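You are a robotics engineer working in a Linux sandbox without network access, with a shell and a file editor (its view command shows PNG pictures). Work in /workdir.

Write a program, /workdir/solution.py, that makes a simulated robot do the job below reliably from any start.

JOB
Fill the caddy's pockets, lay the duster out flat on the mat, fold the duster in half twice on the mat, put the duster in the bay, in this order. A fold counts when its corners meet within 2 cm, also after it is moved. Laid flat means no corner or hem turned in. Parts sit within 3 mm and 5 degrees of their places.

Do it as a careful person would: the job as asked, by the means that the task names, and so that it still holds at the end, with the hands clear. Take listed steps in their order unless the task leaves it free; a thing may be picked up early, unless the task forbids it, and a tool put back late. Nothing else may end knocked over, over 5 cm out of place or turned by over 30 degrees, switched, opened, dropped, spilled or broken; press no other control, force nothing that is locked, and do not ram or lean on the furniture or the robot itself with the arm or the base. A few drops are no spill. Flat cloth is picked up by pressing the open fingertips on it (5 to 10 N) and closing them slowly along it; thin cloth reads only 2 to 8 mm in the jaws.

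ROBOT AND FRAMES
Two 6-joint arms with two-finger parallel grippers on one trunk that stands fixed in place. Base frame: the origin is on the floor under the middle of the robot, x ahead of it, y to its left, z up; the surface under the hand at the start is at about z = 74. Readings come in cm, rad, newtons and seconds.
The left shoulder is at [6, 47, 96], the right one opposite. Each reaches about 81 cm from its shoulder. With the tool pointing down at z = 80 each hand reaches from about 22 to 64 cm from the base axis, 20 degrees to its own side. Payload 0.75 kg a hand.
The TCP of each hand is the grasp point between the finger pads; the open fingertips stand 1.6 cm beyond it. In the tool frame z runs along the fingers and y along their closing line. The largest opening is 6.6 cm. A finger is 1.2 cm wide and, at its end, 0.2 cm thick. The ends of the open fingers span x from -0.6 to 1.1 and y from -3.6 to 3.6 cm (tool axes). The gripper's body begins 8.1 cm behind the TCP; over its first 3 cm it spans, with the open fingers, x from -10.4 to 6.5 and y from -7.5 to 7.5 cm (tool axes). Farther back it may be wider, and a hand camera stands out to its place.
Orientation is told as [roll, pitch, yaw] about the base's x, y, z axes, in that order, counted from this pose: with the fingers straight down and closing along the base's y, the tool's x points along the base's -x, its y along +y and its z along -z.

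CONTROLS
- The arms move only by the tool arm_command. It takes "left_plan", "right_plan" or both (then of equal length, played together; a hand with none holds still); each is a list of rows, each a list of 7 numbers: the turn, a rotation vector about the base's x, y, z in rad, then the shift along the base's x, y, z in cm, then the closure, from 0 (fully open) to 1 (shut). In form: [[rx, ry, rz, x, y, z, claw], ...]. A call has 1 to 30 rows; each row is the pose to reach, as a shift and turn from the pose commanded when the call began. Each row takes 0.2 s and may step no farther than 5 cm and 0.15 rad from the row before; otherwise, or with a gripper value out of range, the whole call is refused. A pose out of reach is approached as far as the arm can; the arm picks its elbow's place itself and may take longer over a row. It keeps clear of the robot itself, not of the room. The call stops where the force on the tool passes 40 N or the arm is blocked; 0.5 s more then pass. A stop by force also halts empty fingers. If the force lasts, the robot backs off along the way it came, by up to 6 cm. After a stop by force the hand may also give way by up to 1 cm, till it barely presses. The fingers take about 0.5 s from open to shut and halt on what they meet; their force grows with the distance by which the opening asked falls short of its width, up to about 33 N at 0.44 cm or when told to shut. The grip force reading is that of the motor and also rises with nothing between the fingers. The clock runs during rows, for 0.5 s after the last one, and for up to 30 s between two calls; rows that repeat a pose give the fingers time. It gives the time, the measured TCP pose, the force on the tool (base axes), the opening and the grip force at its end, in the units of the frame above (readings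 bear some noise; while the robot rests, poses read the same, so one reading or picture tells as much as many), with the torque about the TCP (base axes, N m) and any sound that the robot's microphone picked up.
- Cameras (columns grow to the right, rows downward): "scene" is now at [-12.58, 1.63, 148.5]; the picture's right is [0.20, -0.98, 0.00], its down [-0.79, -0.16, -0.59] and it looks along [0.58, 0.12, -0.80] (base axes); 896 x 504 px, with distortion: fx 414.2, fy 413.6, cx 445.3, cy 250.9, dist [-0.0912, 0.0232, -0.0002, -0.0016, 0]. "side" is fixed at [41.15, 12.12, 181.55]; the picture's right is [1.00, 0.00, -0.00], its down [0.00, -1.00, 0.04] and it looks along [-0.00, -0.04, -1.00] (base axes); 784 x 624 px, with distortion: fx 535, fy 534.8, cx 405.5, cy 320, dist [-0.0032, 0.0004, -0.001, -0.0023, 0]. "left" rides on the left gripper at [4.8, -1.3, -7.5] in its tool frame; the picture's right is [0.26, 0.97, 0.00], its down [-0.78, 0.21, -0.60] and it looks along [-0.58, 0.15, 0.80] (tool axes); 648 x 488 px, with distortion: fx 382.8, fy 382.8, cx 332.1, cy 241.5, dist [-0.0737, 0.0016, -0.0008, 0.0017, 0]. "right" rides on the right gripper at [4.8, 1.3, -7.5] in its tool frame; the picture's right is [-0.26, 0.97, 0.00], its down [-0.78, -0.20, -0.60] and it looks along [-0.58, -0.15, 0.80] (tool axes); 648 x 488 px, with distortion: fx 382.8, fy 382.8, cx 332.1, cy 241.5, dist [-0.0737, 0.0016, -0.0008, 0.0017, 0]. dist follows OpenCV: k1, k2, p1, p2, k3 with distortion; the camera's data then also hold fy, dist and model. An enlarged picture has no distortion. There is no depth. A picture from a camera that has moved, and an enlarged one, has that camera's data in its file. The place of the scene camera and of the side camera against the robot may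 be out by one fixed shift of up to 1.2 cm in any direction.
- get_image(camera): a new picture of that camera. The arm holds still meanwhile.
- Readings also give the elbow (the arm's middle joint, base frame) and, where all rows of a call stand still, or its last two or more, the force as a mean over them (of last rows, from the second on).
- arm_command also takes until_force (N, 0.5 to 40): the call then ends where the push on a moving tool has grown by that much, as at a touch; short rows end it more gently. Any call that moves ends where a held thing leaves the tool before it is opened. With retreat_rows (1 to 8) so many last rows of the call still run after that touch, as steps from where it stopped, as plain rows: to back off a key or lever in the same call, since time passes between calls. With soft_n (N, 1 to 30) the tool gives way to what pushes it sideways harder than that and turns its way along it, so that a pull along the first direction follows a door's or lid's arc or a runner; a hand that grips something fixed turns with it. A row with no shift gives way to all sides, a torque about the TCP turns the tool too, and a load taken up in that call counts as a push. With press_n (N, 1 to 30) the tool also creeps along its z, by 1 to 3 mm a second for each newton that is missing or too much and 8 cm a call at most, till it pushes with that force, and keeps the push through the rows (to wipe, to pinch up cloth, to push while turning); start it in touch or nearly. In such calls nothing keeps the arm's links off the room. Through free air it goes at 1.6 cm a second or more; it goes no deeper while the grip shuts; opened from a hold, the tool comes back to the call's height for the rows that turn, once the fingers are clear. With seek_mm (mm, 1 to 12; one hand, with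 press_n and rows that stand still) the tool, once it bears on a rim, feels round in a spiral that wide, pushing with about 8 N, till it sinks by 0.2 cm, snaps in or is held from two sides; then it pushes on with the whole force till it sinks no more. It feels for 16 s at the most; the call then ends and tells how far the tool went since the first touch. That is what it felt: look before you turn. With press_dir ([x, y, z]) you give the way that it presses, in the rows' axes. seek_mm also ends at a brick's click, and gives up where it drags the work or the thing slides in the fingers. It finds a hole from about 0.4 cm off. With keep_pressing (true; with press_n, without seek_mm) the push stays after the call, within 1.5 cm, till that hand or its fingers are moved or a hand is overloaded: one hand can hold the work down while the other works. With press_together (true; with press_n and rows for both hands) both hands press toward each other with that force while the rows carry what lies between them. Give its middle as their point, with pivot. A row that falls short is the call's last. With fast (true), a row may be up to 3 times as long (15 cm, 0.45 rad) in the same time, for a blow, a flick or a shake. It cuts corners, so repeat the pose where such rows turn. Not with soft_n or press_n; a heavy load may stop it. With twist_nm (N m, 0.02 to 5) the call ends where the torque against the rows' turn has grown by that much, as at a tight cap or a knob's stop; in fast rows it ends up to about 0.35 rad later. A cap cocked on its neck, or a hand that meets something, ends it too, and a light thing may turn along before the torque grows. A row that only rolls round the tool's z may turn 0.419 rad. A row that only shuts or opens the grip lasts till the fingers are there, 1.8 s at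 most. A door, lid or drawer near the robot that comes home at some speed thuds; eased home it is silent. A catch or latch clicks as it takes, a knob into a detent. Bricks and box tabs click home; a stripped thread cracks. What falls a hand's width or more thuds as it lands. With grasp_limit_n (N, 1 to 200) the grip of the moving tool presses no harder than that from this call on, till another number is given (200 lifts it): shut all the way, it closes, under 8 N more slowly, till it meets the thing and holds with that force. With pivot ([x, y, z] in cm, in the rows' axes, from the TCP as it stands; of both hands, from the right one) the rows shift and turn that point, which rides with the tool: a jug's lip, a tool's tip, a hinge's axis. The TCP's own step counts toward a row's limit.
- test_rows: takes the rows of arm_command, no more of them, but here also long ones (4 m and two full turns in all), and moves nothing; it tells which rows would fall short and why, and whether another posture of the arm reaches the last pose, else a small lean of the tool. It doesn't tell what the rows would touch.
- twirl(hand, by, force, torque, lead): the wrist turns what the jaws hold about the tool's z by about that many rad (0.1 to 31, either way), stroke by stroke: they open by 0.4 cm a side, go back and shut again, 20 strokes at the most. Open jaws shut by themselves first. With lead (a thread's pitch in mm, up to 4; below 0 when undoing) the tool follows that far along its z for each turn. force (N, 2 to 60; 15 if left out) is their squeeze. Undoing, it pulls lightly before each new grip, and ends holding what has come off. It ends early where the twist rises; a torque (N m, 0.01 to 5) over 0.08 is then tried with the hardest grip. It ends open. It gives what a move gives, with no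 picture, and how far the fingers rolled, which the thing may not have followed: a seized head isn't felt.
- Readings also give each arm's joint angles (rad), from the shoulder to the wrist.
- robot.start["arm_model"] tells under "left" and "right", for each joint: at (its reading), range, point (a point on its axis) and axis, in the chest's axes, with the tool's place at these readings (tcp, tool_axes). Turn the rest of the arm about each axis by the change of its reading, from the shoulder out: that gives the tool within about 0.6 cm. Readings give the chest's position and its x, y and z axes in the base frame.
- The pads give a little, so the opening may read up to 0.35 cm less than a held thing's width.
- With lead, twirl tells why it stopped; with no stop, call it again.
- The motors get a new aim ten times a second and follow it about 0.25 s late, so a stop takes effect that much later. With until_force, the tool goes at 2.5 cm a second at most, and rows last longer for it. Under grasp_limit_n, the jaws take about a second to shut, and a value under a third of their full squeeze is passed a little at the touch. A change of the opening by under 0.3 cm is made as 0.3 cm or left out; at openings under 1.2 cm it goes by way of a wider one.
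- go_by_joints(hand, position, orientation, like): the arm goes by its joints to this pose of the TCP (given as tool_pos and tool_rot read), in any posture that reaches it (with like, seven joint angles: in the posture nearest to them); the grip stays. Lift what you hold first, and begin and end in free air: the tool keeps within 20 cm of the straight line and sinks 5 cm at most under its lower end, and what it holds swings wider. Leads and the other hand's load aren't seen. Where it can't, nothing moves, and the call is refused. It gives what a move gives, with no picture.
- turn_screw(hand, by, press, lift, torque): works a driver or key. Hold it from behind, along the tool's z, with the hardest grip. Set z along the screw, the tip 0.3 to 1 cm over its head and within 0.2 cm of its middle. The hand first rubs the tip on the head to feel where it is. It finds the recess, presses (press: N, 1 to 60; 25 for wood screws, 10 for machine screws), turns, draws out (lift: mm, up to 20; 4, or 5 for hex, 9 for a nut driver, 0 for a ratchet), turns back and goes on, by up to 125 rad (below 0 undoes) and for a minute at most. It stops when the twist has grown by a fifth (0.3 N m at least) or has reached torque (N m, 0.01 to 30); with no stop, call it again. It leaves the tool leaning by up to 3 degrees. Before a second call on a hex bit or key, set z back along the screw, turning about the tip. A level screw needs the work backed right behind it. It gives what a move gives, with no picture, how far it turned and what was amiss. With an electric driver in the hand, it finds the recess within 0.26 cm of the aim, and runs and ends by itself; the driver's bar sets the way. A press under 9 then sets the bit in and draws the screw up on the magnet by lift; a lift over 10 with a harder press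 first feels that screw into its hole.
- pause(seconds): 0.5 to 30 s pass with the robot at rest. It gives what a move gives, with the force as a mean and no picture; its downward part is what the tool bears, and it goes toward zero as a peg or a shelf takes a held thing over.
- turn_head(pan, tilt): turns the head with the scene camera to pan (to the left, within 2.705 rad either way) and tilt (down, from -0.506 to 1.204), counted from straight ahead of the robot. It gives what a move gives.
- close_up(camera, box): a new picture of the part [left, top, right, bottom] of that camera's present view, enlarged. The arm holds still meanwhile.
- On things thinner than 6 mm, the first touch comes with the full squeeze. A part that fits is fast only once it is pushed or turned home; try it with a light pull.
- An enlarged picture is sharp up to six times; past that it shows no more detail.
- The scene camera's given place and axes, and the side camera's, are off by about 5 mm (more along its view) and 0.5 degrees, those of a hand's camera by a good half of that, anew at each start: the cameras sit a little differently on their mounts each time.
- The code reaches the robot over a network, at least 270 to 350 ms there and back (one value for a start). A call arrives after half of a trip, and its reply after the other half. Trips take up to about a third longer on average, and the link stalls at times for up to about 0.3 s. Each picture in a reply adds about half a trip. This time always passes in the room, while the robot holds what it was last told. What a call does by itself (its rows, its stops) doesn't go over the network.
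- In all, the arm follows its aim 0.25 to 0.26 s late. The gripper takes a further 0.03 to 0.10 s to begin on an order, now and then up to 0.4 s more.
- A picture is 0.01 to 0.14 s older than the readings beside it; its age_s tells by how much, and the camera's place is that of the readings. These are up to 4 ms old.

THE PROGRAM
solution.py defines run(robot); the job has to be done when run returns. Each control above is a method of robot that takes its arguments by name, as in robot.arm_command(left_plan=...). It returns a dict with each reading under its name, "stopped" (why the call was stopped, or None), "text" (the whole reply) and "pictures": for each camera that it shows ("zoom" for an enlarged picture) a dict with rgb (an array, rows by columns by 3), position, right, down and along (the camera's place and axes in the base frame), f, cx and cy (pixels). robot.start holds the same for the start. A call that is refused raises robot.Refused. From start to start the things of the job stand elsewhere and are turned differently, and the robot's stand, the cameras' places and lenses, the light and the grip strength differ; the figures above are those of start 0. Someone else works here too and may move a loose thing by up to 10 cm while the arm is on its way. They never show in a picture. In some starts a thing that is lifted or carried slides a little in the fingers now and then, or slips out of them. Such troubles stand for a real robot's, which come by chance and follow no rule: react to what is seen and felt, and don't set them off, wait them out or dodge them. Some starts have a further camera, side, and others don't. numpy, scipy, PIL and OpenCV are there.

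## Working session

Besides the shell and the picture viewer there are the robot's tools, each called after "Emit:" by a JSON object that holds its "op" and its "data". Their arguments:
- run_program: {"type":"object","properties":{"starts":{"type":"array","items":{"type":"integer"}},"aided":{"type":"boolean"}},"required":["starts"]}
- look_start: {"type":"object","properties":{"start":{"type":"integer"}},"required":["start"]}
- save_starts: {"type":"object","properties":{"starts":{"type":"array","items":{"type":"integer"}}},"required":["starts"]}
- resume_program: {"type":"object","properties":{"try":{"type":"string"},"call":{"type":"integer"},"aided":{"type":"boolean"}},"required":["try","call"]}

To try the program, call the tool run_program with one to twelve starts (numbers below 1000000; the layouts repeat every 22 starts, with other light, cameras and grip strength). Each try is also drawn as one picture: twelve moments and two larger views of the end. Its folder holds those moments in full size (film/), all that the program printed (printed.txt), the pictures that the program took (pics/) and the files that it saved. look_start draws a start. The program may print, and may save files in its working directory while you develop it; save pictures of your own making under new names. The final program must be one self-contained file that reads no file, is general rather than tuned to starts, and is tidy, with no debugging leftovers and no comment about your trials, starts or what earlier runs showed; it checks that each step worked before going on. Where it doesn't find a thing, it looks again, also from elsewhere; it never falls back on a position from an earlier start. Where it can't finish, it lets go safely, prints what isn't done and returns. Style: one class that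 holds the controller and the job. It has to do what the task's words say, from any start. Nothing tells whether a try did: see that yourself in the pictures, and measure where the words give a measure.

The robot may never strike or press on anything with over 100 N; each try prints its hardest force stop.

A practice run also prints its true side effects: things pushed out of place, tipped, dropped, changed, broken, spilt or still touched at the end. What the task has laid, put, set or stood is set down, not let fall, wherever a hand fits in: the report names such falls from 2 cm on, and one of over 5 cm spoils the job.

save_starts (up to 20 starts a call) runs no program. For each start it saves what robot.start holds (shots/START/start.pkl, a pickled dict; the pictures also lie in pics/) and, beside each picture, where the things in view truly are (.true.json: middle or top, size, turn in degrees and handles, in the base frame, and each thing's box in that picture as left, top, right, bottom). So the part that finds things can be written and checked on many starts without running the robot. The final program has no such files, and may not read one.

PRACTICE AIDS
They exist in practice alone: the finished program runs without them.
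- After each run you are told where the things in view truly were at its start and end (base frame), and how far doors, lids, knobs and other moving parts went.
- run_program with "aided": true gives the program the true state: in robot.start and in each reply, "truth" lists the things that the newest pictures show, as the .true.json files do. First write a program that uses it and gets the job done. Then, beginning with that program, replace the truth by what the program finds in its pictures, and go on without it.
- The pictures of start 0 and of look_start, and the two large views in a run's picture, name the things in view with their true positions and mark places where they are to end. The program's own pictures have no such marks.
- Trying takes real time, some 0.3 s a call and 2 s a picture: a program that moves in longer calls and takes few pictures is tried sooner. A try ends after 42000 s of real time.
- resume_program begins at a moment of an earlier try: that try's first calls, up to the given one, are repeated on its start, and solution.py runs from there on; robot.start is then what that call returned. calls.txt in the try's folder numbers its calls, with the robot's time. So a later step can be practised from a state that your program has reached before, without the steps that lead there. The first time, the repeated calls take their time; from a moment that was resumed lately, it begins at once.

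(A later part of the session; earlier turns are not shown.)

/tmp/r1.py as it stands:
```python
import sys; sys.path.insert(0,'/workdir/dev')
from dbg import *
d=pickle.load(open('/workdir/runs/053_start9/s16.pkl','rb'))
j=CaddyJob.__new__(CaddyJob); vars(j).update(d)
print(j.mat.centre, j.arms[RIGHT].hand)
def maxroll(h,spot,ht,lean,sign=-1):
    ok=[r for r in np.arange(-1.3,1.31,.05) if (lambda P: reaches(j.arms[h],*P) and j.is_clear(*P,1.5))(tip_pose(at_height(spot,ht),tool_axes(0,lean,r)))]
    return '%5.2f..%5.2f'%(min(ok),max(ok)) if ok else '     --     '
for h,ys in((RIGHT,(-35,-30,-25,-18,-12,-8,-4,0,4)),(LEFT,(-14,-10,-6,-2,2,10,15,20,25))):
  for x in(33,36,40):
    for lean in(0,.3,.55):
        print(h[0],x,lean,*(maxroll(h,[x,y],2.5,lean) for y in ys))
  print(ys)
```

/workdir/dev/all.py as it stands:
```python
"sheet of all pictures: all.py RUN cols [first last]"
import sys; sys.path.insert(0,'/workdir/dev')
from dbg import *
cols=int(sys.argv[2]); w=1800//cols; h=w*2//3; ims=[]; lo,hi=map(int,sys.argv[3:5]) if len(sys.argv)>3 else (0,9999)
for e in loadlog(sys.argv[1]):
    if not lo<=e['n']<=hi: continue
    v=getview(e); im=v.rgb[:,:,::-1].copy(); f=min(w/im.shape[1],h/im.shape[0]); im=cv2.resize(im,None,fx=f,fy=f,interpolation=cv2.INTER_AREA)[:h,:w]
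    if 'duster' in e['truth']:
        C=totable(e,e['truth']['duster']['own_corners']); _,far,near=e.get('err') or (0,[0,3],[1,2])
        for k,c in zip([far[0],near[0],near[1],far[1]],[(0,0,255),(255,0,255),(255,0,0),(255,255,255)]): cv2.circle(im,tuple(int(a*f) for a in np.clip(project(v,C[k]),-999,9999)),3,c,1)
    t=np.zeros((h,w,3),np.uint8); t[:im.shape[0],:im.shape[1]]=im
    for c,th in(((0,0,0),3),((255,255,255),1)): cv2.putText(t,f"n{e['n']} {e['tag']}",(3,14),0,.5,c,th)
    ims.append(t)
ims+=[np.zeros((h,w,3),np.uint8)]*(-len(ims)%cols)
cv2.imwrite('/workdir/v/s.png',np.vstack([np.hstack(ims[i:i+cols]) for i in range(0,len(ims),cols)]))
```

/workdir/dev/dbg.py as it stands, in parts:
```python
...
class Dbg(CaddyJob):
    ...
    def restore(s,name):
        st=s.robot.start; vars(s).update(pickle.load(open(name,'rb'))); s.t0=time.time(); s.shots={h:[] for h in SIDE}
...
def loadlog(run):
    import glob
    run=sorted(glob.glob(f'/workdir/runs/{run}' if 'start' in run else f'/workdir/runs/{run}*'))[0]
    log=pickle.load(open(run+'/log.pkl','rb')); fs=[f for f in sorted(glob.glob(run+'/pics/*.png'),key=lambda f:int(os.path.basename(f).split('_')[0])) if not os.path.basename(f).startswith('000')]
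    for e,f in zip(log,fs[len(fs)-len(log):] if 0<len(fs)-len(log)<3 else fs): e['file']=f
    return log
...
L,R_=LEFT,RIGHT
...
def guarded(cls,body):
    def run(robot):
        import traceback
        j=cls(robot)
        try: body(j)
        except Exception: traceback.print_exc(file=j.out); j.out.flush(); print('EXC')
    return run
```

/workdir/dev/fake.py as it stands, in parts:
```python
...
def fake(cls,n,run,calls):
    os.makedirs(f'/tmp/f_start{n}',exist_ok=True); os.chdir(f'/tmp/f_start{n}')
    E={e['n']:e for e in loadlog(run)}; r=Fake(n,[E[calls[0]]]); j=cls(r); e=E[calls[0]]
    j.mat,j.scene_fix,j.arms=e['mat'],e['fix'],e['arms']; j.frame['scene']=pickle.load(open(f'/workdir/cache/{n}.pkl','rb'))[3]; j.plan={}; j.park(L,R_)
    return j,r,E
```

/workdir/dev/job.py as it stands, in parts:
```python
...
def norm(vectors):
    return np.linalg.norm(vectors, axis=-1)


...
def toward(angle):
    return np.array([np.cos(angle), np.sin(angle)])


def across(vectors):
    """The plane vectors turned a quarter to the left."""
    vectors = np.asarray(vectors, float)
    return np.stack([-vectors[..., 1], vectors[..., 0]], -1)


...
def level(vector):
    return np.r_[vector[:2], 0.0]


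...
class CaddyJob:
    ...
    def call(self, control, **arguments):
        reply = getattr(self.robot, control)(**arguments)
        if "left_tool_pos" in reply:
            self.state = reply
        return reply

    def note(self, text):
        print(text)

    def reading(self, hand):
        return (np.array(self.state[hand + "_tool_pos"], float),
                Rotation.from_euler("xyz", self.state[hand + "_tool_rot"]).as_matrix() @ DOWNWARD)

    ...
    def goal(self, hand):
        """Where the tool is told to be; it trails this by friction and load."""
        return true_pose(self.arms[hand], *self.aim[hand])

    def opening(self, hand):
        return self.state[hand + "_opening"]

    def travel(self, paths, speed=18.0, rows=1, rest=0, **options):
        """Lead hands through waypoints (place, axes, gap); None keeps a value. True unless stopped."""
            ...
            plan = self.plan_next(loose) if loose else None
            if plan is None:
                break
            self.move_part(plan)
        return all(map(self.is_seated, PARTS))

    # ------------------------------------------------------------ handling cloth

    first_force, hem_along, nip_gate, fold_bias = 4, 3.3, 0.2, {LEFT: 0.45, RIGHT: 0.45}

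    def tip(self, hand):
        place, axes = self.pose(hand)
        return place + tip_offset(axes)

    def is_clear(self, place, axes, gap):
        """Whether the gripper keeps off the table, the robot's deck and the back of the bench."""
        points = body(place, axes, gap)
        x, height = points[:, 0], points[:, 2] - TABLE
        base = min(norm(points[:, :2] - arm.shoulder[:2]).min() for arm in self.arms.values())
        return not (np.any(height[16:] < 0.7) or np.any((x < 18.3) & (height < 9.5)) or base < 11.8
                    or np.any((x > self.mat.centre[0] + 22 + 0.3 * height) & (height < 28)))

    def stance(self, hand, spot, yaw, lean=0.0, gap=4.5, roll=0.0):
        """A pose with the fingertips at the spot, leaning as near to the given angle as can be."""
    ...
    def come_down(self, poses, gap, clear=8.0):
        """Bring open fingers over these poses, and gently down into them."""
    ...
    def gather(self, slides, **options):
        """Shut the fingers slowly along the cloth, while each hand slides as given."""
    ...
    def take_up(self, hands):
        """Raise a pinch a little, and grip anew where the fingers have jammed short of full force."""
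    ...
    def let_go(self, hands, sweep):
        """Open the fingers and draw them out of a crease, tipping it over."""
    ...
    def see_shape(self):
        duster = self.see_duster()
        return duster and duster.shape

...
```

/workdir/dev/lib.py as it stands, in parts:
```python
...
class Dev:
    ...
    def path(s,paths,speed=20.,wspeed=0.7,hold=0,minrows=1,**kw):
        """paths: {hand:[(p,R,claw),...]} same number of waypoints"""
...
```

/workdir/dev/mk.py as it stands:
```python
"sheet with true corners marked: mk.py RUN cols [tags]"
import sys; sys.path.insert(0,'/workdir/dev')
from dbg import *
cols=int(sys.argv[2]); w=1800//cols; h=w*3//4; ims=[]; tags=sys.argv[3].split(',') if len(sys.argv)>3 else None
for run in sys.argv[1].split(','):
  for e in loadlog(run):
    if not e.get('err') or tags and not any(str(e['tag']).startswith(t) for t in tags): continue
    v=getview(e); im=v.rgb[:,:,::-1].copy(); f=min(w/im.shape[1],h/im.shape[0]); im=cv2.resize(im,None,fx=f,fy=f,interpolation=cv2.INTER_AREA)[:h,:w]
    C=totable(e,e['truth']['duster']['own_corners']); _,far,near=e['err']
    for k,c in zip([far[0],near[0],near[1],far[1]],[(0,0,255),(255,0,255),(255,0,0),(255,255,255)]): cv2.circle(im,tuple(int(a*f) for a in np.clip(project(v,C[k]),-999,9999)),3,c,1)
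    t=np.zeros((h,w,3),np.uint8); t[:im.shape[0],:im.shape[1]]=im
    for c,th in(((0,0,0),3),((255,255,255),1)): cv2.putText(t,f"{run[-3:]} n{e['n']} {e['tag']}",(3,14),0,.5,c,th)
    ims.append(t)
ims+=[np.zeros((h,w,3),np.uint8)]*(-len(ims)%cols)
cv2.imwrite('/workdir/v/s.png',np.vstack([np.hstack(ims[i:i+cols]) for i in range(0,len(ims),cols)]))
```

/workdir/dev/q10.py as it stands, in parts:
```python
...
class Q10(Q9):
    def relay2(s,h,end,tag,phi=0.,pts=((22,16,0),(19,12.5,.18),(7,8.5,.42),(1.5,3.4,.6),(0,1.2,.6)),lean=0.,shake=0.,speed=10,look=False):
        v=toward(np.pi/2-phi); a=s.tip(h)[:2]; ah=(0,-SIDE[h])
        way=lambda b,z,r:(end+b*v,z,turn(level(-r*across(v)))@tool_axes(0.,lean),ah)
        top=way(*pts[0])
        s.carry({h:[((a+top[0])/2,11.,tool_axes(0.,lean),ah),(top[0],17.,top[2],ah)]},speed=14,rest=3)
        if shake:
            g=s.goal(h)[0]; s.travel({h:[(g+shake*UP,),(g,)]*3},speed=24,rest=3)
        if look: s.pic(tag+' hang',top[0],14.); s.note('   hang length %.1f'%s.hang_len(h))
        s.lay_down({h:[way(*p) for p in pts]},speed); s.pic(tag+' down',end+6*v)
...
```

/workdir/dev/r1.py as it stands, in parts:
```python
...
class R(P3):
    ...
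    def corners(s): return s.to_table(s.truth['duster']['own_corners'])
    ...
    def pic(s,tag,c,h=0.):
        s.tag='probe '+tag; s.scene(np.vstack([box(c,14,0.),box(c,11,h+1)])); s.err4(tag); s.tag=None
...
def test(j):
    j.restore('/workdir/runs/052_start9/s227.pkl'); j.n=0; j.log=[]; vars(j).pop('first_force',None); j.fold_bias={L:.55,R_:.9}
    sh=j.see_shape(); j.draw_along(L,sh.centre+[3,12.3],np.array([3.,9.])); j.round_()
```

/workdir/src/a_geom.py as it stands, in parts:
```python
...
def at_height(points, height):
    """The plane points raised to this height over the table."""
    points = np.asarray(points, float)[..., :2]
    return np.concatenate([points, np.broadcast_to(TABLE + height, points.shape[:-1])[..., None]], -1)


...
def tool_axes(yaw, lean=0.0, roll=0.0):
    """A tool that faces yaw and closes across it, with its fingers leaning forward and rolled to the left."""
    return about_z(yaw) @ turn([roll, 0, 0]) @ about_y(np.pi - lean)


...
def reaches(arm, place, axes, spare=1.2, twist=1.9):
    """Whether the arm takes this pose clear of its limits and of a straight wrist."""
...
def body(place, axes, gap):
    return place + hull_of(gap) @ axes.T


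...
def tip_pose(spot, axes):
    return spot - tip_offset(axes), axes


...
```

View /workdir/v/s.png

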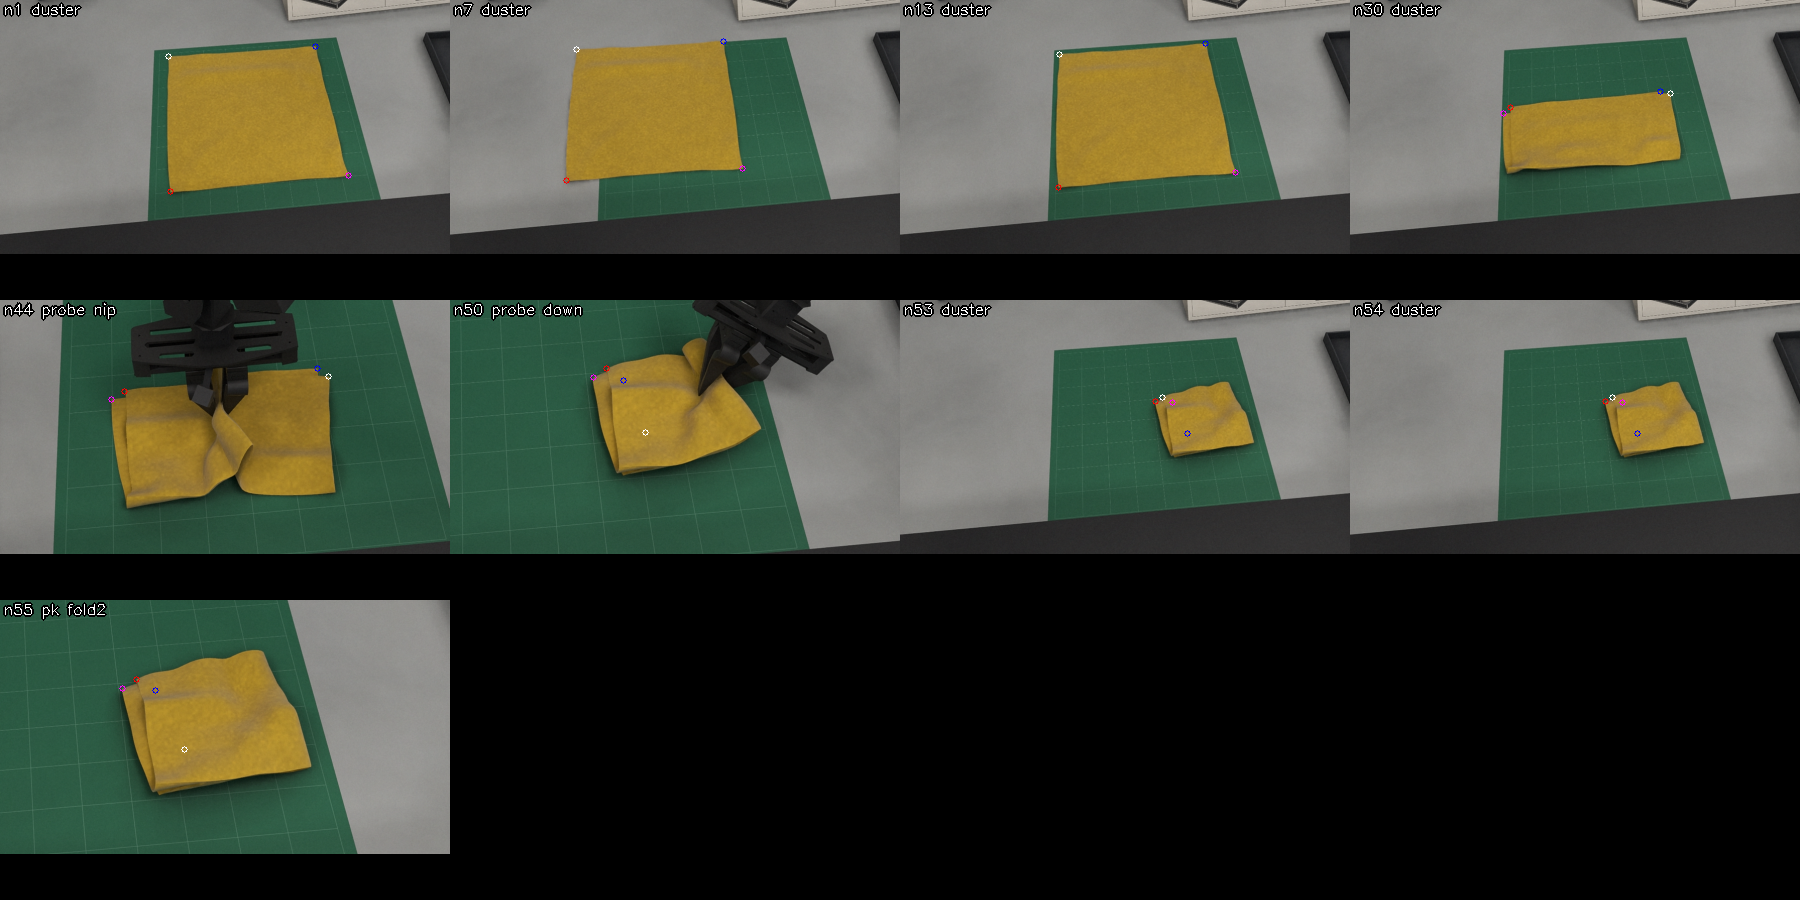

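```bash
cd /workdir; for r in 056 057 058 059 060; do echo == $r; grep -a "ERR\|rel tip" runs/${r}_start9/log.txt | cut -c1-170; done; python3 dev/mk.py 057,059,060 6
```

```text
== 056
[10|p2|t532|r157] ERR hang max 3.4 top 22.3 | inL [ 0.5 -0.8 -0.9] | inR [-1.71 -1.99 -1.1 ] | outR [-1.31 -3.1   0.2 ]
[15|p3|t540|r207] ERR p0.0 d4.0 r0.6 l0.0  max 3.5 top 3.5 | inL [-0.2  0.2 -0.6] | inR [-3.1  -1.39 -0.4 ] | outR [-2.21 -2.69 -0.6 ]
[21|p4|t551|r276] ERR p-0.4 d4.0 r0.6 l0.0  max 6.1 top 3.4 | inL [-1.2 -0.2 -0.4] | inR [-2.81 -2.19  0.2 ] | outR [-2.72 -5.39 -0.4 ]
[27|p5|t563|r351] ERR p0.4 d4.0 r0.6 l0.0  max 5.7 top 4.2 | inL [-0.9  0.6 -0.2] | inR [-3.3  -0.29  0.6 ] | outR [-4.21 -3.79 -0.2 ]
[33|p6|t574|r426] ERR p0.0 d8 r0.3 l0.0  max 6.2 top 4.2 | inL [-0.9  0.4  0. ] | inR [-3.91 -2.59  0.  ] | outR [-3.62 -4.99  0.  ]
[37|p8|t585|r470] ERR free max 6.3 top 3.9 | inL [-0.9  0.4  0. ] | inR [-4.01 -2.79  0.  ] | outR [-3.72 -5.09  0.  ]
== 057
[9|p2|t526|r126] ERR clasped max 27.3 top 4.9 | inL [-0.7 -0.1 -0.1] | inR [ -3.39 -27.09   1.6 ] | outR [ -2.99 -26.19   4.7 ]
[11|p3|t529|r155] ERR dragged max 27.7 top 6.0 | inL [-0.7  0.1 -0.1] | inR [ -4.19 -27.19   2.8 ] | outR [ -3.89 -26.09   5.8 ]
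[15|p4|t533|r198] ERR high mid max 22.1 top 15.8 | inL [-0.8  0.1 -0.1] | inR [ -3.76 -16.29  12.8 ] | outR [ -3.45 -15.29  15.6 ]
[19|p5|t538|r247] ERR high max 6.6 top 5.6 | inL [-0.8  0.  -0.1] | inR [-3.32 -5.29  2.1 ] | outR [-2.51 -3.69  4.8 ]
[25|p6|t547|r336] ERR back max 27.7 top 5.6 | inL [-0.7  0.2  0. ] | inR [ -4.19 -27.19   2.7 ] | outR [ -3.49 -25.49   5.5 ]
[28|p7|t550|r362] ERR low mid max 17.7 top 7.8 | inL [-0.7  0.2  0. ] | inR [ -4.06 -16.59   4.6 ] | outR [ -2.65 -15.29   7.5 ]
[31|p8|t554|r379] ERR low max 6.3 top 5.1 | inL [-0.7  0.1  0. ] | inR [-3.52 -4.89  1.9 ] | outR [-2.01 -3.39  4.7 ]
[34|p9|t561|r396] ERR free max 5.4 top 4.1 | inL [-0.7  0.1  0. ] | inR [-2.51 -3.29  3.5 ] | outR [-0.7  1.   1.8]
== 058
[8|p2|t519|r37] ERR clasped max 29.1 top 3.9 | inL [-0.7 -0.3 -0.1] | inR [ -2.2  -28.89   2.9 ] | outR [ -1.9  -28.49   3.7 ]
[10|p3|t521|r47] ERR dragged max 28.9 top 4.6 | inL [-0.8 -0.2 -0.1] | inR [ -3.3  -28.49   3.6 ] | outR [ -2.9  -27.99   4.4 ]
[14|p4|t526|r66] ERR mid max 22.1 top 14.0 | inL [-0.8 -0.2 -0.1] | inR [ -3.56 -16.99  13.6 ] | outR [ -3.26 -16.89  13.8 ]
[17|p5|t529|r82] ERR near max 10.9 top 9.2 | inL [-0.8 -0.2 -0.1] | inR [-2.62 -5.69  8.9 ] | outR [-1.92 -4.59  9.  ]
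[19|p6|t531|r91] ERR down max 5.5 top 5.1 | inL [-0.7 -0.2 -0.1] | inR [-2.71 -3.79  3.  ] | outR [-1.81 -1.59  4.4 ]
[20|p7|t531|r95] ERR down max 5.5 top 5.1 | inL [-0.7 -0.2 -0.1] | inR [-2.71 -3.79  3.  ] | outR [-1.8  -1.39  4.4 ]
[23|p8|t543|r139] ERR free max 4.5 top 3.9 | inL [-0.8 -0.2 -0.2] | inR [-3.39  2.91  0.3 ] | outR [-1.19  3.5   0.3 ]
[31|p10|t556|r192] ERR clasped max 5.0 top 4.1 | inL [-0.7 -0.3 -0.1] | inR [-4.2  -0.69  2.4 ] | outR [-1.99  3.21  0.1 ]
[32|p11|t556|r195] ERR clasp4 max 5.0 top 4.1 | inL [-0.7 -0.3 -0.1] | inR [-4.2  -0.69  2.4 ] | outR [-1.99  3.21  0.1 ]
[35|p12|t560|r210] ERR up max 12.7 top 8.7 | inL [-0.7 -0.3 -0.1] | inR [-4.17  8.31  8.5 ] | outR [2.21 3.99 0.4 ]
[40|p13|t569|r234] ERR moved max 14.6 top 5.1 | inL [-0.8 -0.5 -0.1] | inR [-2.45 14.01  0.5 ] | outR [3.91 3.99 0.5 ]
== 059
[8|p2|t519|r39] ERR clasped max 28.8 top 3.8 | inL [-0.7  0.4  0. ] | inR [ -2.8  -27.59   1.8 ] | outR [ -4.4  -27.98   3.2 ]
[11|p3|t523|r61] ERR leftend max 26.8 top 6.4 | inL [-0.8  0.4  0. ] | inR [  0.91 -25.9    4.9 ] | outR [ -0.29 -25.5    6.3 ]
[17|p4|t530|r100] ERR near max 7.3 top 9.2 | inL [-0.8  0.5  0. ] | inR [-1.5  -0.39  6.2 ] | outR [-2.6   0.81  6.8 ]
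[19|p5|t532|r109] ERR down max 5.6 top 5.1 | inL [-0.8  0.4  0. ] | inR [-2.09  2.01  1.8 ] | outR [-3.29  3.41  2.9 ]
[20|p6|t532|r112] ERR down max 5.6 top 5.1 | inL [-0.8  0.4  0. ] | inR [-2.09  2.01  1.8 ] | outR [-3.29  3.41  2.9 ]
[23|p7|t544|r154] ERR free max 6.5 top 3.3 | inL [-0.8  0.5  0. ] | inR [-1.49  2.21  0.1 ] | outR [-3.98  5.11  0.5 ]
[29|p9|t553|r178] ERR open max 6.6 top 3.2 | inL [-0.8  0.5  0. ] | inR [-1.39  2.2   0.  ] | outR [-3.98  5.21  0.5 ]
[31|p10|t556|r195] ERR shut max 6.6 top 3.4 | inL [-0.7  0.6  0. ] | inR [-0.69  2.2   0.1 ] | outR [-3.48  5.61  0.5 ]
[34|p11|t561|r220] ERR dragged max 6.6 top 7.6 | inL [-1.   0.7  0. ] | inR [-0.79  1.7   0.  ] | outR [-4.28  5.01  0.5 ]
[39|p12|t568|r271] ERR downbay max 5.5 top 3.7 | inL [-0.9  1.4 -0.1] | inR [-0.7  1.1  0.5] | outR [-3.49  3.91  1.8 ]
[42|p13|t574|r290] ERR bay max 5.5 top 3.3 | inL [-0.9  1.3 -0.1] | inR [-0.7  1.2  0.3] | outR [-3.49  3.81  1.8 ]
== 060
[9|p2|t520|r38] ERR clasped max 28.0 top 4.7 | inL [-0.7  0.  -0.1] | inR [ -2.09 -27.29   3.6 ] | outR [ -2.6  -27.49   4.5 ]
[9|p2|t520|r38]    rel tip: lower [ 6.13 -2.2   2.18] upper [ 5.63 -2.39  3.08]
[12|p3|t524|r57] ERR leftend max 28.1 top 5.4 | inL [-0.8  0.3  0. ] | inR [  0.71 -26.9    4.7 ] | outR [ -0.19 -27.3    5.3 ]
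[12|p3|t524|r57]    rel tip: lower [ 6.19 -0.47  2.9 ] upper [ 5.28 -0.87  3.5 ]
[16|p4|t529|r81] ERR mid max 17.5 top 15.1 | inL [-0.8  0.4  0. ] | inR [ -2.24 -10.09  12.3 ] | outR [-2.13 -9.99 14.  ]
[16|p4|t529|r81]    rel tip: lower [4.56 4.63 0.4 ] upper [4.66 4.72 2.1 ]
[20|p5|t534|r105] ERR down max 5.1 top 4.8 | inL [-0.8  0.4  0. ] | inR [-2.8   0.21  1.4 ] | outR [-4.29  2.01  1.9 ]
[20|p5|t534|r105]    rel tip: lower [ 5.19  3.49 -0.62] upper [ 3.69  5.3  -0.12]
[23|p6|t546|r133] ERR free max 5.5 top 5.1 | inL [-0.8  0.4  0. ] | inR [-2.7   0.31  0.6 ] | outR [-4.69  2.42  1.6 ]
[28|p7|t556|r158] ERR slid 0 max 5.5 top 4.5 | inL [-0.7  0.4  0. ] | inR [-2.1   0.41  0.7 ] | outR [-4.29  3.01  1.6 ]
[33|p8|t564|r180] ERR slid 1 max 5.5 top 4.5 | inL [-0.7  0.5  0. ] | inR [-2.    0.51  0.7 ] | outR [-4.19  3.31  1.5 ]
[38|p9|t572|r198] ERR slid 2 max 5.5 top 4.5 | inL [-0.8  0.5  0. ] | inR [-2.    0.61  0.7 ] | outR [-3.99  3.51  1.5 ]
[40|p10|t576|r202] ERR end max 5.5 top 4.5 | inL [-0.8  0.5  0. ] | inR [-2.    0.61  0.7 ] | outR [-3.99  3.51  1.5 ]
```

View /workdir/v/s.png

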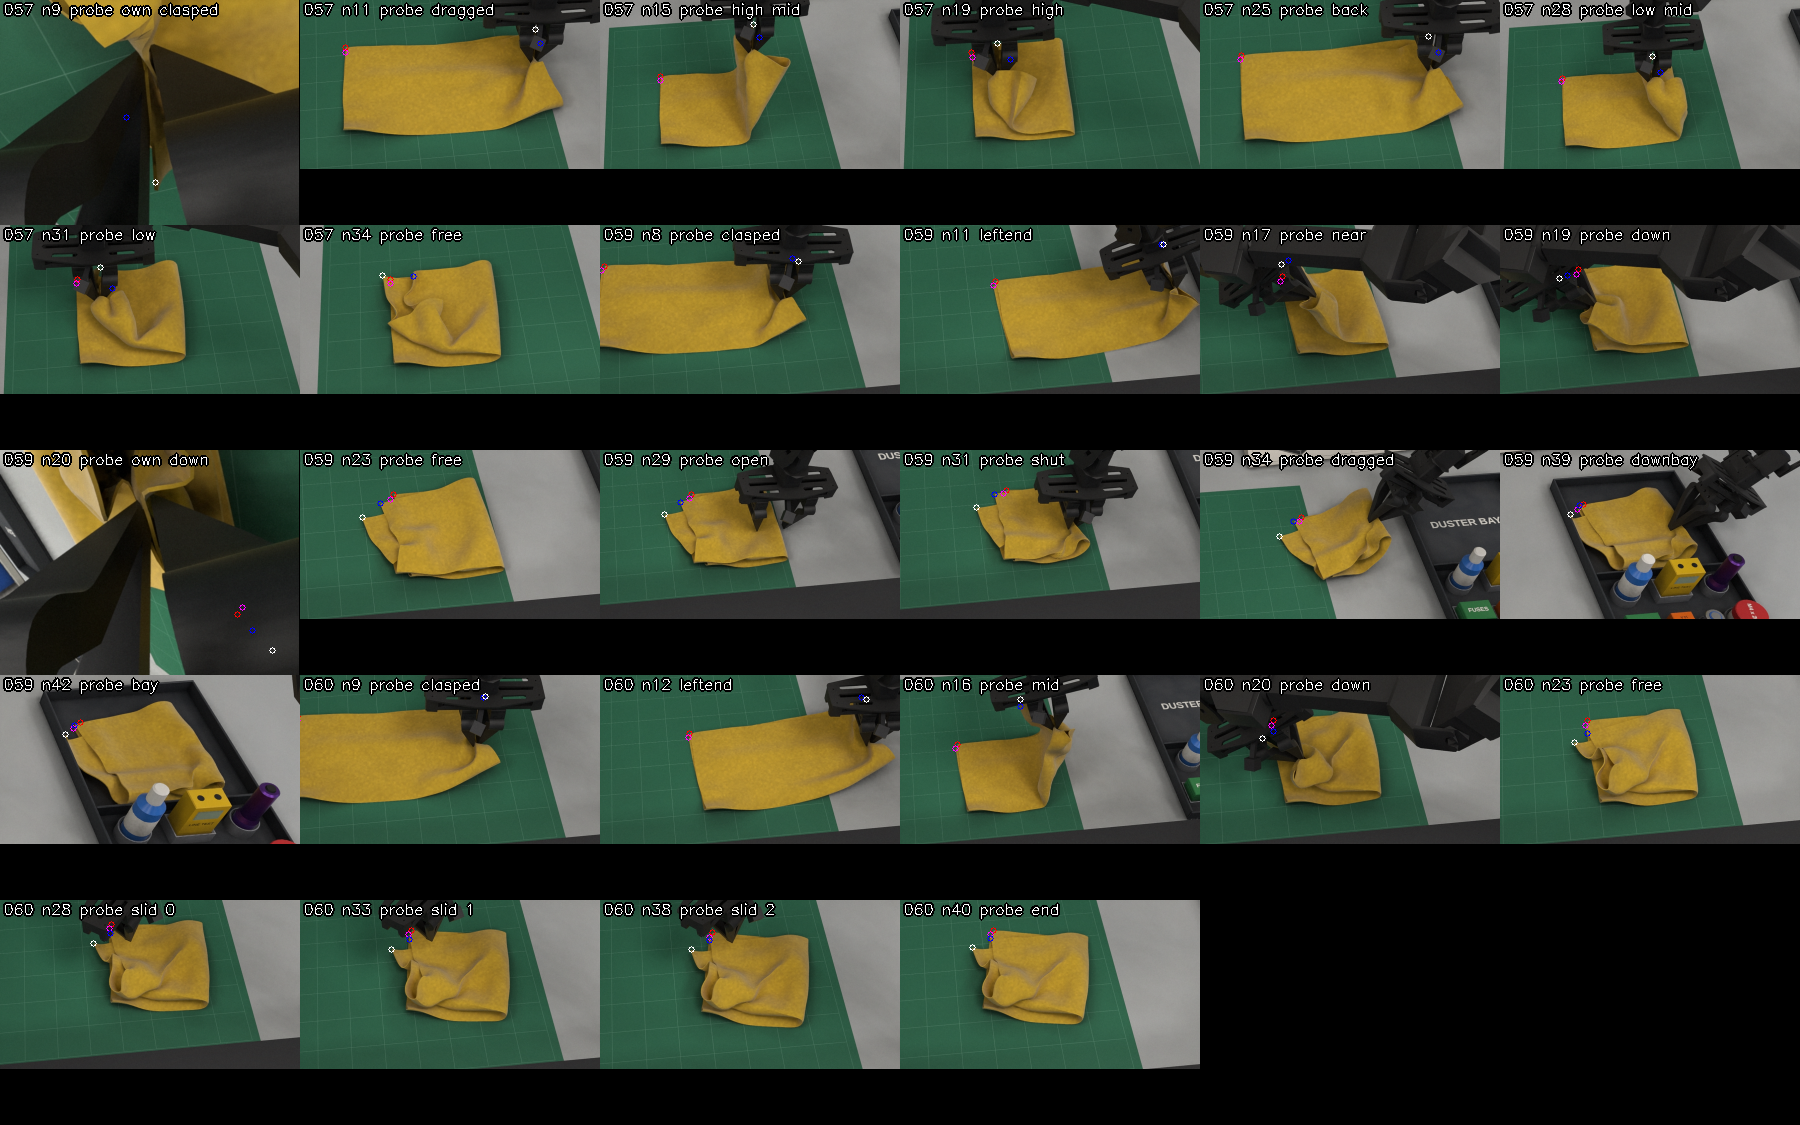

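```bash
cd /workdir; sed -n 140,215p src/a_geom.py; cat > /tmp/r2.py <<'E'
import sys; sys.path.insert(0,'/workdir/dev')
from fake import *
from r1 import *
j,r,E=fake(R,9,'052_start9',[227])
print(j.arms[L].shoulder,j.arms[L].hand,j.arms[L].upper,j.arms[L].fore,j.arms[L].limits)
def rng(h,x,z,lean,roll):
    ys=[y for y in np.arange(-40,40,.5) if reaches(j.arms[h],*(p:=tip_pose(at_height([x,y],z),tool_axes(0.,lean,roll)))) and j.is_clear(*p,1.)]
    return (min(ys),max(ys)) if ys else None
for z in (1,13):
  for x in (30,34,37):
    print('z',z,'near x',x,'L',[rng(L,x,z,.7,r) for r in(-.5,-.25,0,.3)],'R',[rng(R_,x,z,.7,r) for r in(-.3,0,.3,.6)])
    print('     far x',x+10.5,'R',[rng(R_,x+10.5,z,0,r) for r in(0,.3,.6,.9)],'L',[rng(L,x+10.5,z,0,r) for r in(-.6,-.3,0,.3)])
for ln,lf in((.75,0),(.7,0),(.75,-.15),(.75,.15),(.6,0)):
    a=body(*tip_pose(at_height([32,0],1),tool_axes(0.,ln)),6.5); b=body(*tip_pose(at_height([42.5,0],1),tool_axes(0.,lf)),6.5); print(ln,lf,cdist(a,b).min())
E
python3 /tmp/r2.py
```

```text
    q = inverse(arm, place - arm.errors[6:9], axes, 0.9) - arm.errors[:6]
    return forward(arm, np.clip(q, arm.limits[:, 0] + 0.03, arm.limits[:, 1] - 0.03))


def reaches(arm, place, axes, spare=1.2, twist=1.9):
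    """Whether the arm takes this pose clear of its limits and of a straight wrist."""
    place = place - arm.errors[6:9]
    if norm(place - arm.hand * axes[:, 2] - arm.shoulder) > arm.upper + arm.fore - spare:
        return False
    q = inverse(arm, place, axes) - arm.errors[:6]
    inside = np.all(q > arm.limits[:, 0] + 0.12) and np.all(q < arm.limits[:, 1] - [0.12, 0.06, 0.12, 0.12, 0.12, 0.12])
    return bool(inside and q[4] > 0.25 and abs(q[3]) < twist)


def rows_between(arms, starts, ends, stride, twist, least):
    """Even steps from one (place, axes, gap) of each hand to another, none longer than given.

    The tools go straight, and turn the way that their joints can follow.
    """
    angles = {hand: [inverse(arms[hand], *pose[:2]) for pose in (starts[hand], ends[hand])] for hand in starts}

    def between(hand, part):
        (place, _, gap), (q, end_q) = starts[hand], angles[hand]
        return (place + part * (ends[hand][0] - place), forward(arms[hand], q + part * (end_q - q))[1],
                gap + part * (ends[hand][2] - gap))

    count = least
    for hand in starts:
        axes = [between(hand, part)[1] for part in np.linspace(0, 1, 7)]
        swing = 6 * max(norm(turn_of(after @ before.T)) for before, after in zip(axes, axes[1:]))
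        count = max(count, norm(ends[hand][0] - starts[hand][0]) / stride, swing / twist)
    count = int(np.ceil(count - 1e-6))
    return [{hand: between(hand, part) for hand in starts} for part in np.arange(1, count + 1) / count]


def run_up(arm, place, axes):
    """Waypoints down to a pose that leave each joint running one fixed way, so that its friction repeats."""
    q = inverse(arm, place, axes)
    rise = inverse(arm, place + 1.5 * UP, axes) - q
    return [forward(arm, q + np.where(rise > -1e-3, 1, -1) * np.maximum(np.abs(rise), 0.022)), (), (place, axes)]


@lru_cache(None)
def hull_of(gap):
    """Points on the gripper's outside in the tool frame; the first eight are the finger ends."""
    points = []
    for z in (1.65, 0.8, *np.arange(0.0, -7.1, -1.0)):
        half, thick = min(0.6 + 0.27 * (1.7 - z), 2.4), min(0.25 + 0.52 * (1.7 - z), 4.0)
        points += [[0.3 + x, side * (gap / 2 + y), z] for x in np.linspace(-half, half, 2 if z > 0 else 4)
                   for side in (-1, 1) for y in np.linspace(0, thick, 2 if z > -2 else 3)]
    blocks = [((-2, -0.5, 1, 2.5), np.linspace(-7.5, 7.5, 11), (-8, -11)),
              ((3.7, 5.1, 6.5), np.linspace(-2.7, 2.7, 5), (-5.6, -7.1, -8.6)),
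              (np.linspace(-12, -3.5, 7), np.linspace(-3, 3, 5), (-8, -11.5, -15)),
              ((-4, 0, 4), (-4, 0, 4), (-15, -20, -23))]
    return np.array(points + [[x, y, z] for xs, ys, zs in blocks for x in xs for y in ys for z in zs], float)


def body(place, axes, gap):
    return place + hull_of(gap) @ axes.T


def tip_offset(axes):
    """From the TCP to the point midway between the fingertips' lowest edges."""
    return axes @ (TIP + [0.6 * np.clip(-axes[2, 0] / 0.2, -1, 1), 0, 0])


def tip_pose(spot, axes):
    return spot - tip_offset(axes), axes


# ---------------------------------------------------------------- cameras

def view_of(picture):
    u, _, vt = np.linalg.svd(np.stack([picture["right"], picture["down"], picture["along"]], 1))
    return Bag(rgb=picture["rgb"], axes=u @ vt, place=np.array(picture["position"], float),
               focal=np.array([picture["f"], picture.get("fy", picture["f"])], float),
[ 6.01 46.99 96.01] 19.973126945974187 30.59033507498733 29.99190890890408 [[-3.05  3.05]
 [-1.82  1.22]
 [ 0.03  3.11]
 [-3.05  3.05]
 [-1.83  2.2 ]
 [-3.05  3.05]]
z 1 near x 30 L [None, (np.float64(-13.5), np.float64(14.0)), (np.float64(-9.5), np.float64(28.0)), (np.float64(-4.5), np.float64(37.5))] R [(np.float64(-37.5), np.float64(4.0)), (np.float64(-27.0), np.float64(9.5)), (np.float64(-10.0), np.float64(14.0)), None]
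     far x 40.5 R [(np.float64(-40.0), np.float64(0.5)), (np.float64(-40.0), np.float64(6.5)), (np.float64(-40.0), np.float64(11.5)), (np.float64(-40.0), np.float64(13.5))] L [(np.float64(-12.0), np.float64(39.5)), (np.float64(-7.0), np.float64(39.5)), (np.float64(-1.0), np.float64(39.5)), (np.float64(5.5), np.float64(39.5))]
z 1 near x 34 L [(np.float64(-16.0), np.float64(-0.5)), (np.float64(-13.0), np.float64(15.0)), (np.float64(-9.0), np.float64(26.5)), (np.float64(-3.5), np.float64(37.0))] R [(np.float64(-36.0), np.float64(3.0)), (np.float64(-25.5), np.float64(8.5)), (np.float64(-11.0), np.float64(13.5)), (np.float64(7.0), np.float64(17.0))]
     far x 44.5 R [(np.float64(-40.0), np.float64(-3.0)), (np.float64(-40.0), np.float64(3.5)), (np.float64(-40.0), np.float64(8.0)), (np.float64(-40.0), np.float64(10.0))] L [(np.float64(-8.5), np.float64(39.5)), (np.float64(-4.0), np.float64(39.5)), (np.float64(2.0), np.float64(39.5)), (np.float64(9.0), np.float64(39.5))]
z 1 near x 37 L [(np.float64(-15.5), np.float64(0.0)), (np.float64(-12.0), np.float64(14.5)), (np.float64(-8.0), np.float64(25.5)), (np.float64(-2.5), np.float64(36.0))] R [(np.float64(-35.5), np.float64(2.0)), (np.float64(-25.0), np.float64(7.5)), (np.float64(-11.5), np.float64(12.5)), (np.float64(6.0), np.float64(16.0))]
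     far x 47.5 R [(np.float64(-40.0), np.float64(-5.5)), (np.float64(-40.0), np.float64(0.5)), (np.float64(-40.0), np.float64(5.0)), (np.float64(-40.0), np.float64(7.0))] L [(np.float64(-6.0), np.float64(39.5)), (np.float64(-1.0), np.float64(39.5)), (np.float64(5.0), np.float64(39.5)), (np.float64(11.5), np.float64(39.5))]
z 13 near x 30 L [(np.float64(-19.0), np.float64(18.0)), (np.float64(-15.0), np.float64(28.5)), (np.float64(-10.5), np.float64(32.5)), (np.float64(-5.5), np.float64(37.5))] R [(np.float64(-37.5), np.float64(5.5)), (np.float64(-32.5), np.float64(10.0)), (np.float64(-27.5), np.float64(15.5)), (np.float64(-5.5), np.float64(20.5))]
     far x 40.5 R [(np.float64(-40.0), np.float64(-1.5)), (np.float64(-40.0), np.float64(5.5)), (np.float64(-40.0), np.float64(12.0)), (np.float64(-40.0), np.float64(17.0))] L [(np.float64(-12.5), np.float64(39.5)), (np.float64(-6.0), np.float64(39.5)), (np.float64(0.5), np.float64(39.5)), (np.float64(6.5), np.float64(39.5))]
z 13 near x 34 L [(np.float64(-18.0), np.float64(16.5)), (np.float64(-14.0), np.float64(31.0)), (np.float64(-9.5), np.float64(36.0)), (np.float64(-4.5), np.float64(39.5))] R [(np.float64(-40.0), np.float64(4.5)), (np.float64(-36.0), np.float64(9.5)), (np.float64(-30.0), np.float64(14.5)), (np.float64(-6.5), np.float64(19.5))]
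     far x 44.5 R [(np.float64(-40.0), np.float64(-4.5)), (np.float64(-40.0), np.float64(2.0)), (np.float64(-40.0), np.float64(8.5)), (np.float64(-40.0), np.float64(14.0))] L [(np.float64(-9.5), np.float64(39.5)), (np.float64(-3.0), np.float64(39.5)), (np.float64(4.0), np.float64(39.5)), (np.float64(10.0), np.float64(39.5))]
z 13 near x 37 L [(np.float64(-17.5), np.float64(39.5)), (np.float64(-13.0), np.float64(28.5)), (np.float64(-9.0), np.float64(39.5)), (np.float64(-4.0), np.float64(39.5))] R [(np.float64(-40.0), np.float64(3.5)), (np.float64(-40.0), np.float64(8.5)), (np.float64(-27.5), np.float64(13.5)), (np.float64(-40.0), np.float64(18.5))]
     far x 47.5 R [(np.float64(-40.0), np.float64(-7.5)), (np.float64(-40.0), np.float64(-1.0)), (np.float64(-40.0), np.float64(5.5)), (np.float64(-40.0), np.float64(11.0))] L [(np.float64(-6.5), np.float64(39.5)), (np.float64(0.0), np.float64(39.5)), (np.float64(6.5), np.float64(39.5)), (np.float64(12.5), np.float64(39.5))]
0.75 0 4.01866321041682
0.7 0 3.2929335487153435
0.75 -0.15 5.228779688042102
0.75 0.15 1.939625080972137
0.6 0 2.1285810905752642
```

```bash
cd /workdir; cat > dev/r2.py <<'E'
from r1 import *
def strip_state(j):
    j.restore('/workdir/runs/053_start9/s16.pkl'); j.n=0; j.log=[]
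    for k in('first_force','hem_along','limit'): vars(j).pop(k,None)
    return j.see_shape()
class R2(R):
    def spans(s):
        C=s.corners(); return np.array([norm(C[s.far[0]]-C[s.far[1]]),norm(C[s.near[0]]-C[s.near[1]])])
    def arch(s,sh,wide=7.5,narrow=3.6):
        v=across(toward(sh.yaw)); c=sh.corners.mean(0)
        P={h:s.stance(h,at_height(c+SIDE[h]*wide*v,.4),sh.yaw,gap=0.,roll=-.62*SIDE[h]) for h in SIDE}
        s.come_down(P,0.,5.)
        s.travel({h:[(),(),(),(s.goal(h)[0]-level(SIDE[h]*(wide-narrow+.4)*v),)] for h in SIDE},speed=4,rest=2,press_n=3,press_dir=[0,0,-1])
        s.pic('arch',c); s.note('  spans',s.spans(),[s.tip(h)[:2]-c for h in SIDE])
        for h in SIDE: s.aim[h]=s.reading(h)
        s.travel({h:[(s.goal(h)[0]+2*UP+level(SIDE[h]*v),),(s.goal(h)[0]+9*UP+level(SIDE[h]*8*v),)] for h in SIDE},speed=12)
        s.pic('arch free',c); s.note('  spans',s.spans())
    def duo(s,hold,spot,height,roll,yaw=0.):
        P={}
        for h,(along,lean) in hold.items():
            for r in sorted(np.arange(-.6,1.,.05),key=lambda r:abs(r-roll)):
                pose=tip_pose(at_height(spot+along*toward(yaw),height),tool_axes(yaw,lean,r))
                if reaches(s.arms[h],*pose) and s.is_clear(*pose,1.): P[h]=pose; break
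            else: s.note('NO POSE',h,spot,height); P[h]=s.goal(h)
        return P
    def lead2(s,hold,points,speed=10,rest=0):
        for spot,z,roll in points:
            s.travel({h:[(p+(s.goal(h)[0]-s.pose(h)[0])*UP,a)] for h,(p,a) in s.duo(hold,np.array(spot,float),z,roll).items()},speed=speed,rest=rest)
        s.note('  led',*[f'{h[0]} {s.tip(h)} {s.pose(h)[1][:,2]} o={s.opening(h)}' for h in hold])
def main(j):
    sh=strip_state(j); c=sh.corners.mean(0); j.arch(sh)
    hold={L:(-5.2,.72),R_:(5.2,0.)}
    P=j.duo(hold,c,1.,0.,sh.yaw); j.come_down(P,6.5,8.); j.pic('open',c)
    j.gather({h:0. for h in SIDE}); j.take_up(SIDE); j.pic('held',c); j.note('  spans',j.spans())
    x=c[0]; e=-12.
    j.lead2(hold,[(c,7.,0.),((x,c[1]+3),13.5,.2),((x,e+17),13.5,.4)]); j.call('pause',seconds=.5); j.pic('hang',[x,e+17],12.); j.note('   hang length %.1f'%(j.tip(R_)[2]-j.corners()[:,2].min()))
    for k in range(2):
        j.lead2(hold,[((x,e+15),11.,.4),((x,e+7),7.5,.2),((x,e+1.5),3.2,0.),((x,e),1.2,0.)]); j.pic('down',[x,e+4])
        if k==0: j.lead2(hold,[((x,e+6),9.,0.),((x,e+17),13.5,.4)])
    j.let_go(SIDE,np.array([0,-4.])); j.pic('free',[x,e+3])
E
cat > solution.py <<'E'
import sys; sys.path.insert(0,'/workdir/dev')
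from r2 import *
run=guarded(R2,main)
E
cat > /tmp/t5.py <<'E'
import sys,importlib; sys.path.insert(0,'/workdir/dev')
from fake import *
m=importlib.import_module(sys.argv[1])
E=loadlog('053_start9'); n=[e['n'] for e in E][1]
j,r,E=fake(getattr(m,sys.argv[2]),9,'053_start9',[n]); m.main(j)
print(''.join(l.split(']',1)[1][:190].rstrip()+'\n' for l in open('log.txt') if not any(w in l for w in('ERR','saved','quad','LOOK','width','pair'))))
E
python3 /tmp/t5.py r2 R2
```

```text
   at l e=[-0.  0. -0.] lean=-1 F=-1.1 r e=[0. 0. 0.] lean=-1 F=0.3
   spans [29.22 29.11] [array([0.16, 3.2 ]), array([-0.16, -3.2 ])]
   spans [29.22 29.11]
   at l e=[0. 0. 0.] lean=41 F=-1.1 r e=[-0.  0.  0.] lean=0 F=0.3
   up l [32.06 -3.14 77.8 ] o=0.4 g=30 r [42.45 -3.67 77.8 ] o=0.4 g=30
   spans [29.22 29.11]
   led l [32.06  5.   87.5 ] [ 0.66  0.29 -0.69] o=0.4 r [42.48  5.   87.5 ] [ 0.    0.39 -0.92] o=0.4
    hang length 13.4
   led l [ 32.06 -12.    75.2 ] [ 0.66 -0.11 -0.74] o=0.4 r [ 42.47 -12.    75.2 ] [ 0. -0. -1.] o=0.4
   led l [32.06  5.   87.5 ] [ 0.66  0.29 -0.69] o=0.4 r [42.48  5.   87.5 ] [ 0.    0.39 -0.92] o=0.4
   led l [ 32.06 -12.    75.2 ] [ 0.66 -0.11 -0.74] o=0.4 r [ 42.47 -12.    75.2 ] [ 0. -0. -1.] o=0.4
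```

```bash
cd /workdir; python3 - <<'E'
p='dev/r2.py'; s=open(p).read()
s=s.replace("j.come_down(P,6.5,8.)","j.travel({h:[(p+[0,10*SIDE[h],9],a,6.5)] for h,(p,a) in P.items()}); j.come_down(P,6.5,8.)")
open(p,'w').write(s)
E
```

```text
(no output)
```

Emit:
{"op": "resume_program", "data": {"try": "053_start9", "call": 243, "aided": true}}

```text
start 9: the program ran to its end; ended at 575 s after 38 calls; force stops 0; side effects: none; picture: runs/068_start9/film.png
truly, at the start (base frame, cm): lens cleaner bottle middle [56.5, -36.7, 78.8], turned 165.0 degrees; pocket line tester middle [27.2, -33.4, 77.4], turned 69.0 degrees; pocket torch middle [35.5, -31.1, 77.8], turned 45.0 degrees; fuse case middle [42.3, -34.2, 75.8], turned 6.0 degrees; spare lock relay middle [41.6, -25.8, 75.9], turned 62.0 degrees; spare push switch middle [48.1, -28.5, 75.8], turned -164.0 degrees; small screw pot middle [50.2, -36.2, 76.0], turned -158.0 degrees; duster middle [39.4, 13.9, 75.5], its own corners [[44.1, 20.2, 74.1], [40.2, 14.9, 74.1], [29.0, 5.1, 74.1], [29.5, 14.5, 74.1]], 28% lying open; mat top [39.6, -6.0, 74.0], turned -90.0 degrees; bay top [45.6, -52.5, 74.4], turned -90.0 degrees; service caddy middle [38.8, -52.5, 75.2], turned -90.0 degrees; leaflet middle [74.3, -35.7, 87.3], turned -87.0 degrees
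truly, at the end (base frame, cm): lens cleaner bottle middle [32.6, -45.7, 79.2], turned 164.0 degrees; pocket line tester middle [32.7, -52.5, 77.8], turned 89.0 degrees; pocket torch middle [32.6, -59.4, 78.2], turned 43.0 degrees; fuse case middle [26.0, -45.1, 76.2], turned -90.0 degrees; spare lock relay middle [26.0, -50.4, 76.3], turned 90.0 degrees; spare push switch middle [26.1, -54.9, 76.2], turned 46.0 degrees; small screw pot middle [26.0, -59.9, 76.4], turned 171.0 degrees; duster middle [37.1, -10.5, 74.9], its own corners [[43.8, -4.2, 74.1], [42.5, -6.4, 74.2], [41.4, -8.0, 74.1], [44.4, -1.1, 75.5]], 30% lying open; mat top [39.6, -6.0, 74.0], turned -90.0 degrees; bay top [45.7, -52.5, 74.4], turned -90.0 degrees; service caddy middle [38.8, -52.5, 75.2], turned -90.0 degrees
```

```bash
cd /workdir; grep -av "saved" runs/068_start9/log.txt | cut -c1-200; python3 dev/all.py 068 3
```

```text
[1|p1|t506|r1] LOOK 0.51 at [-2.4   2.59] [15.05 29.79 15.01 29.38] -3 [0.49 1.22 0.42 0.1 ] 1.12 0.03 true 0.51 top 1.8 [29.1, 0.4, 29.2, 0.9, 28.9, 29.4]
[4|p1|t514|r10]   at l e=[-0.1   0.04  0.06] lean=-1 F=1.8 r e=[-0.05 -0.02  0.01] lean=-1 F=1.8
[6|p2|t517|r25] ERR arch max 22.4 top 3.8 | inL [-0.7 -0.4 -0.1] | inR [ -1.08 -22.4   -0.1 ] | outR [ -0.88 -22.2    0.1 ]
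[6|p2|t517|r25]   spans [22.21 22.  ] [array([0.32, 3.57]), array([ 0.33, -3.36])]
[8|p3|t520|r33] ERR arch free max 22.9 top 3.9 | inL [-0.8 -0.4 -0.1] | inR [ -0.78 -22.9   -0.1 ] | outR [ -0.48 -22.7    0.  ]
[8|p3|t520|r33]   spans [22.7 22.5]
[12|p3|t528|r49]   at l e=[ 0.09 -0.02  0.15] lean=41 F=2.6 r e=[-0.07 -0.04  0.01] lean=0 F=2.0
[13|p4|t528|r51] ERR open max 24.0 top 3.7 | inL [-0.7 -0.3 -0.1] | inR [ -0.48 -24.    -0.1 ] | outR [ -0.28 -23.8    0.  ]
[15|p4|t535|r89]   up l [32.26 -3.01 76.58] o=0.46 g=31.6 r [41.86 -4.21 75.78] o=0.44 g=31.6
[16|p5|t535|r92] ERR held max 22.2 top 5.3 | inL [-0.7 -0.2 -0.1] | inR [ -2.78 -21.99  -0.1 ] | outR [ -2.48 -21.89   0.  ]
[16|p5|t535|r92]   spans [22.03 21.89]
[19|p5|t540|r120]   led l [32.15  4.8  88.17] [ 0.65  0.31 -0.7 ] o=0.44 r [41.92  5.13 89.25] [-0.02  0.36 -0.93] o=0.44
[21|p6|t541|r128] ERR hang max 4.4 top 18.7 | inL [-0.51 -1.8  -0.5 ] | inR [-0.71 -2.7   2.8 ] | outR [-0.41 -2.7   3.5 ]
[21|p6|t541|r128]    hang length 13.3
[25|p6|t548|r163]   led l [ 32.22 -11.92  75.63] [ 0.66 -0.1  -0.75] o=0.44 r [ 42.   -11.04  75.47] [ 0.  0. -1.] o=0.44
[26|p7|t548|r166] ERR down max 8.9 top 4.9 | inL [-0.  -0.6 -0.1] | inR [-0.73 -7.2  -0.1 ] | outR [-1.13 -8.8  -0.1 ]
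[28|p7|t552|r190]   led l [31.97  4.78 87.86] [ 0.65  0.31 -0.7 ] o=0.42 r [41.77  5.48 87.02] [-0.02  0.36 -0.93] o=0.44
[32|p7|t559|r224]   led l [ 32.35 -11.9   75.45] [ 0.66 -0.1  -0.75] o=0.42 r [ 42.05 -11.23  75.53] [-0. -0. -1.] o=0.44
[33|p8|t559|r228] ERR down max 8.9 top 4.8 | inL [-0.01 -3.8  -0.5 ] | inR [-0.62 -6.7  -0.5 ] | outR [-1.73 -8.69 -0.5 ]
[38|p9|t574|r286] ERR free max 7.7 top 4.8 | inL [-0.61 -3.1  -1.4 ] | inR [-1.92 -5.29 -1.3 ] | outR [-3.02 -6.89 -1.4 ]
```

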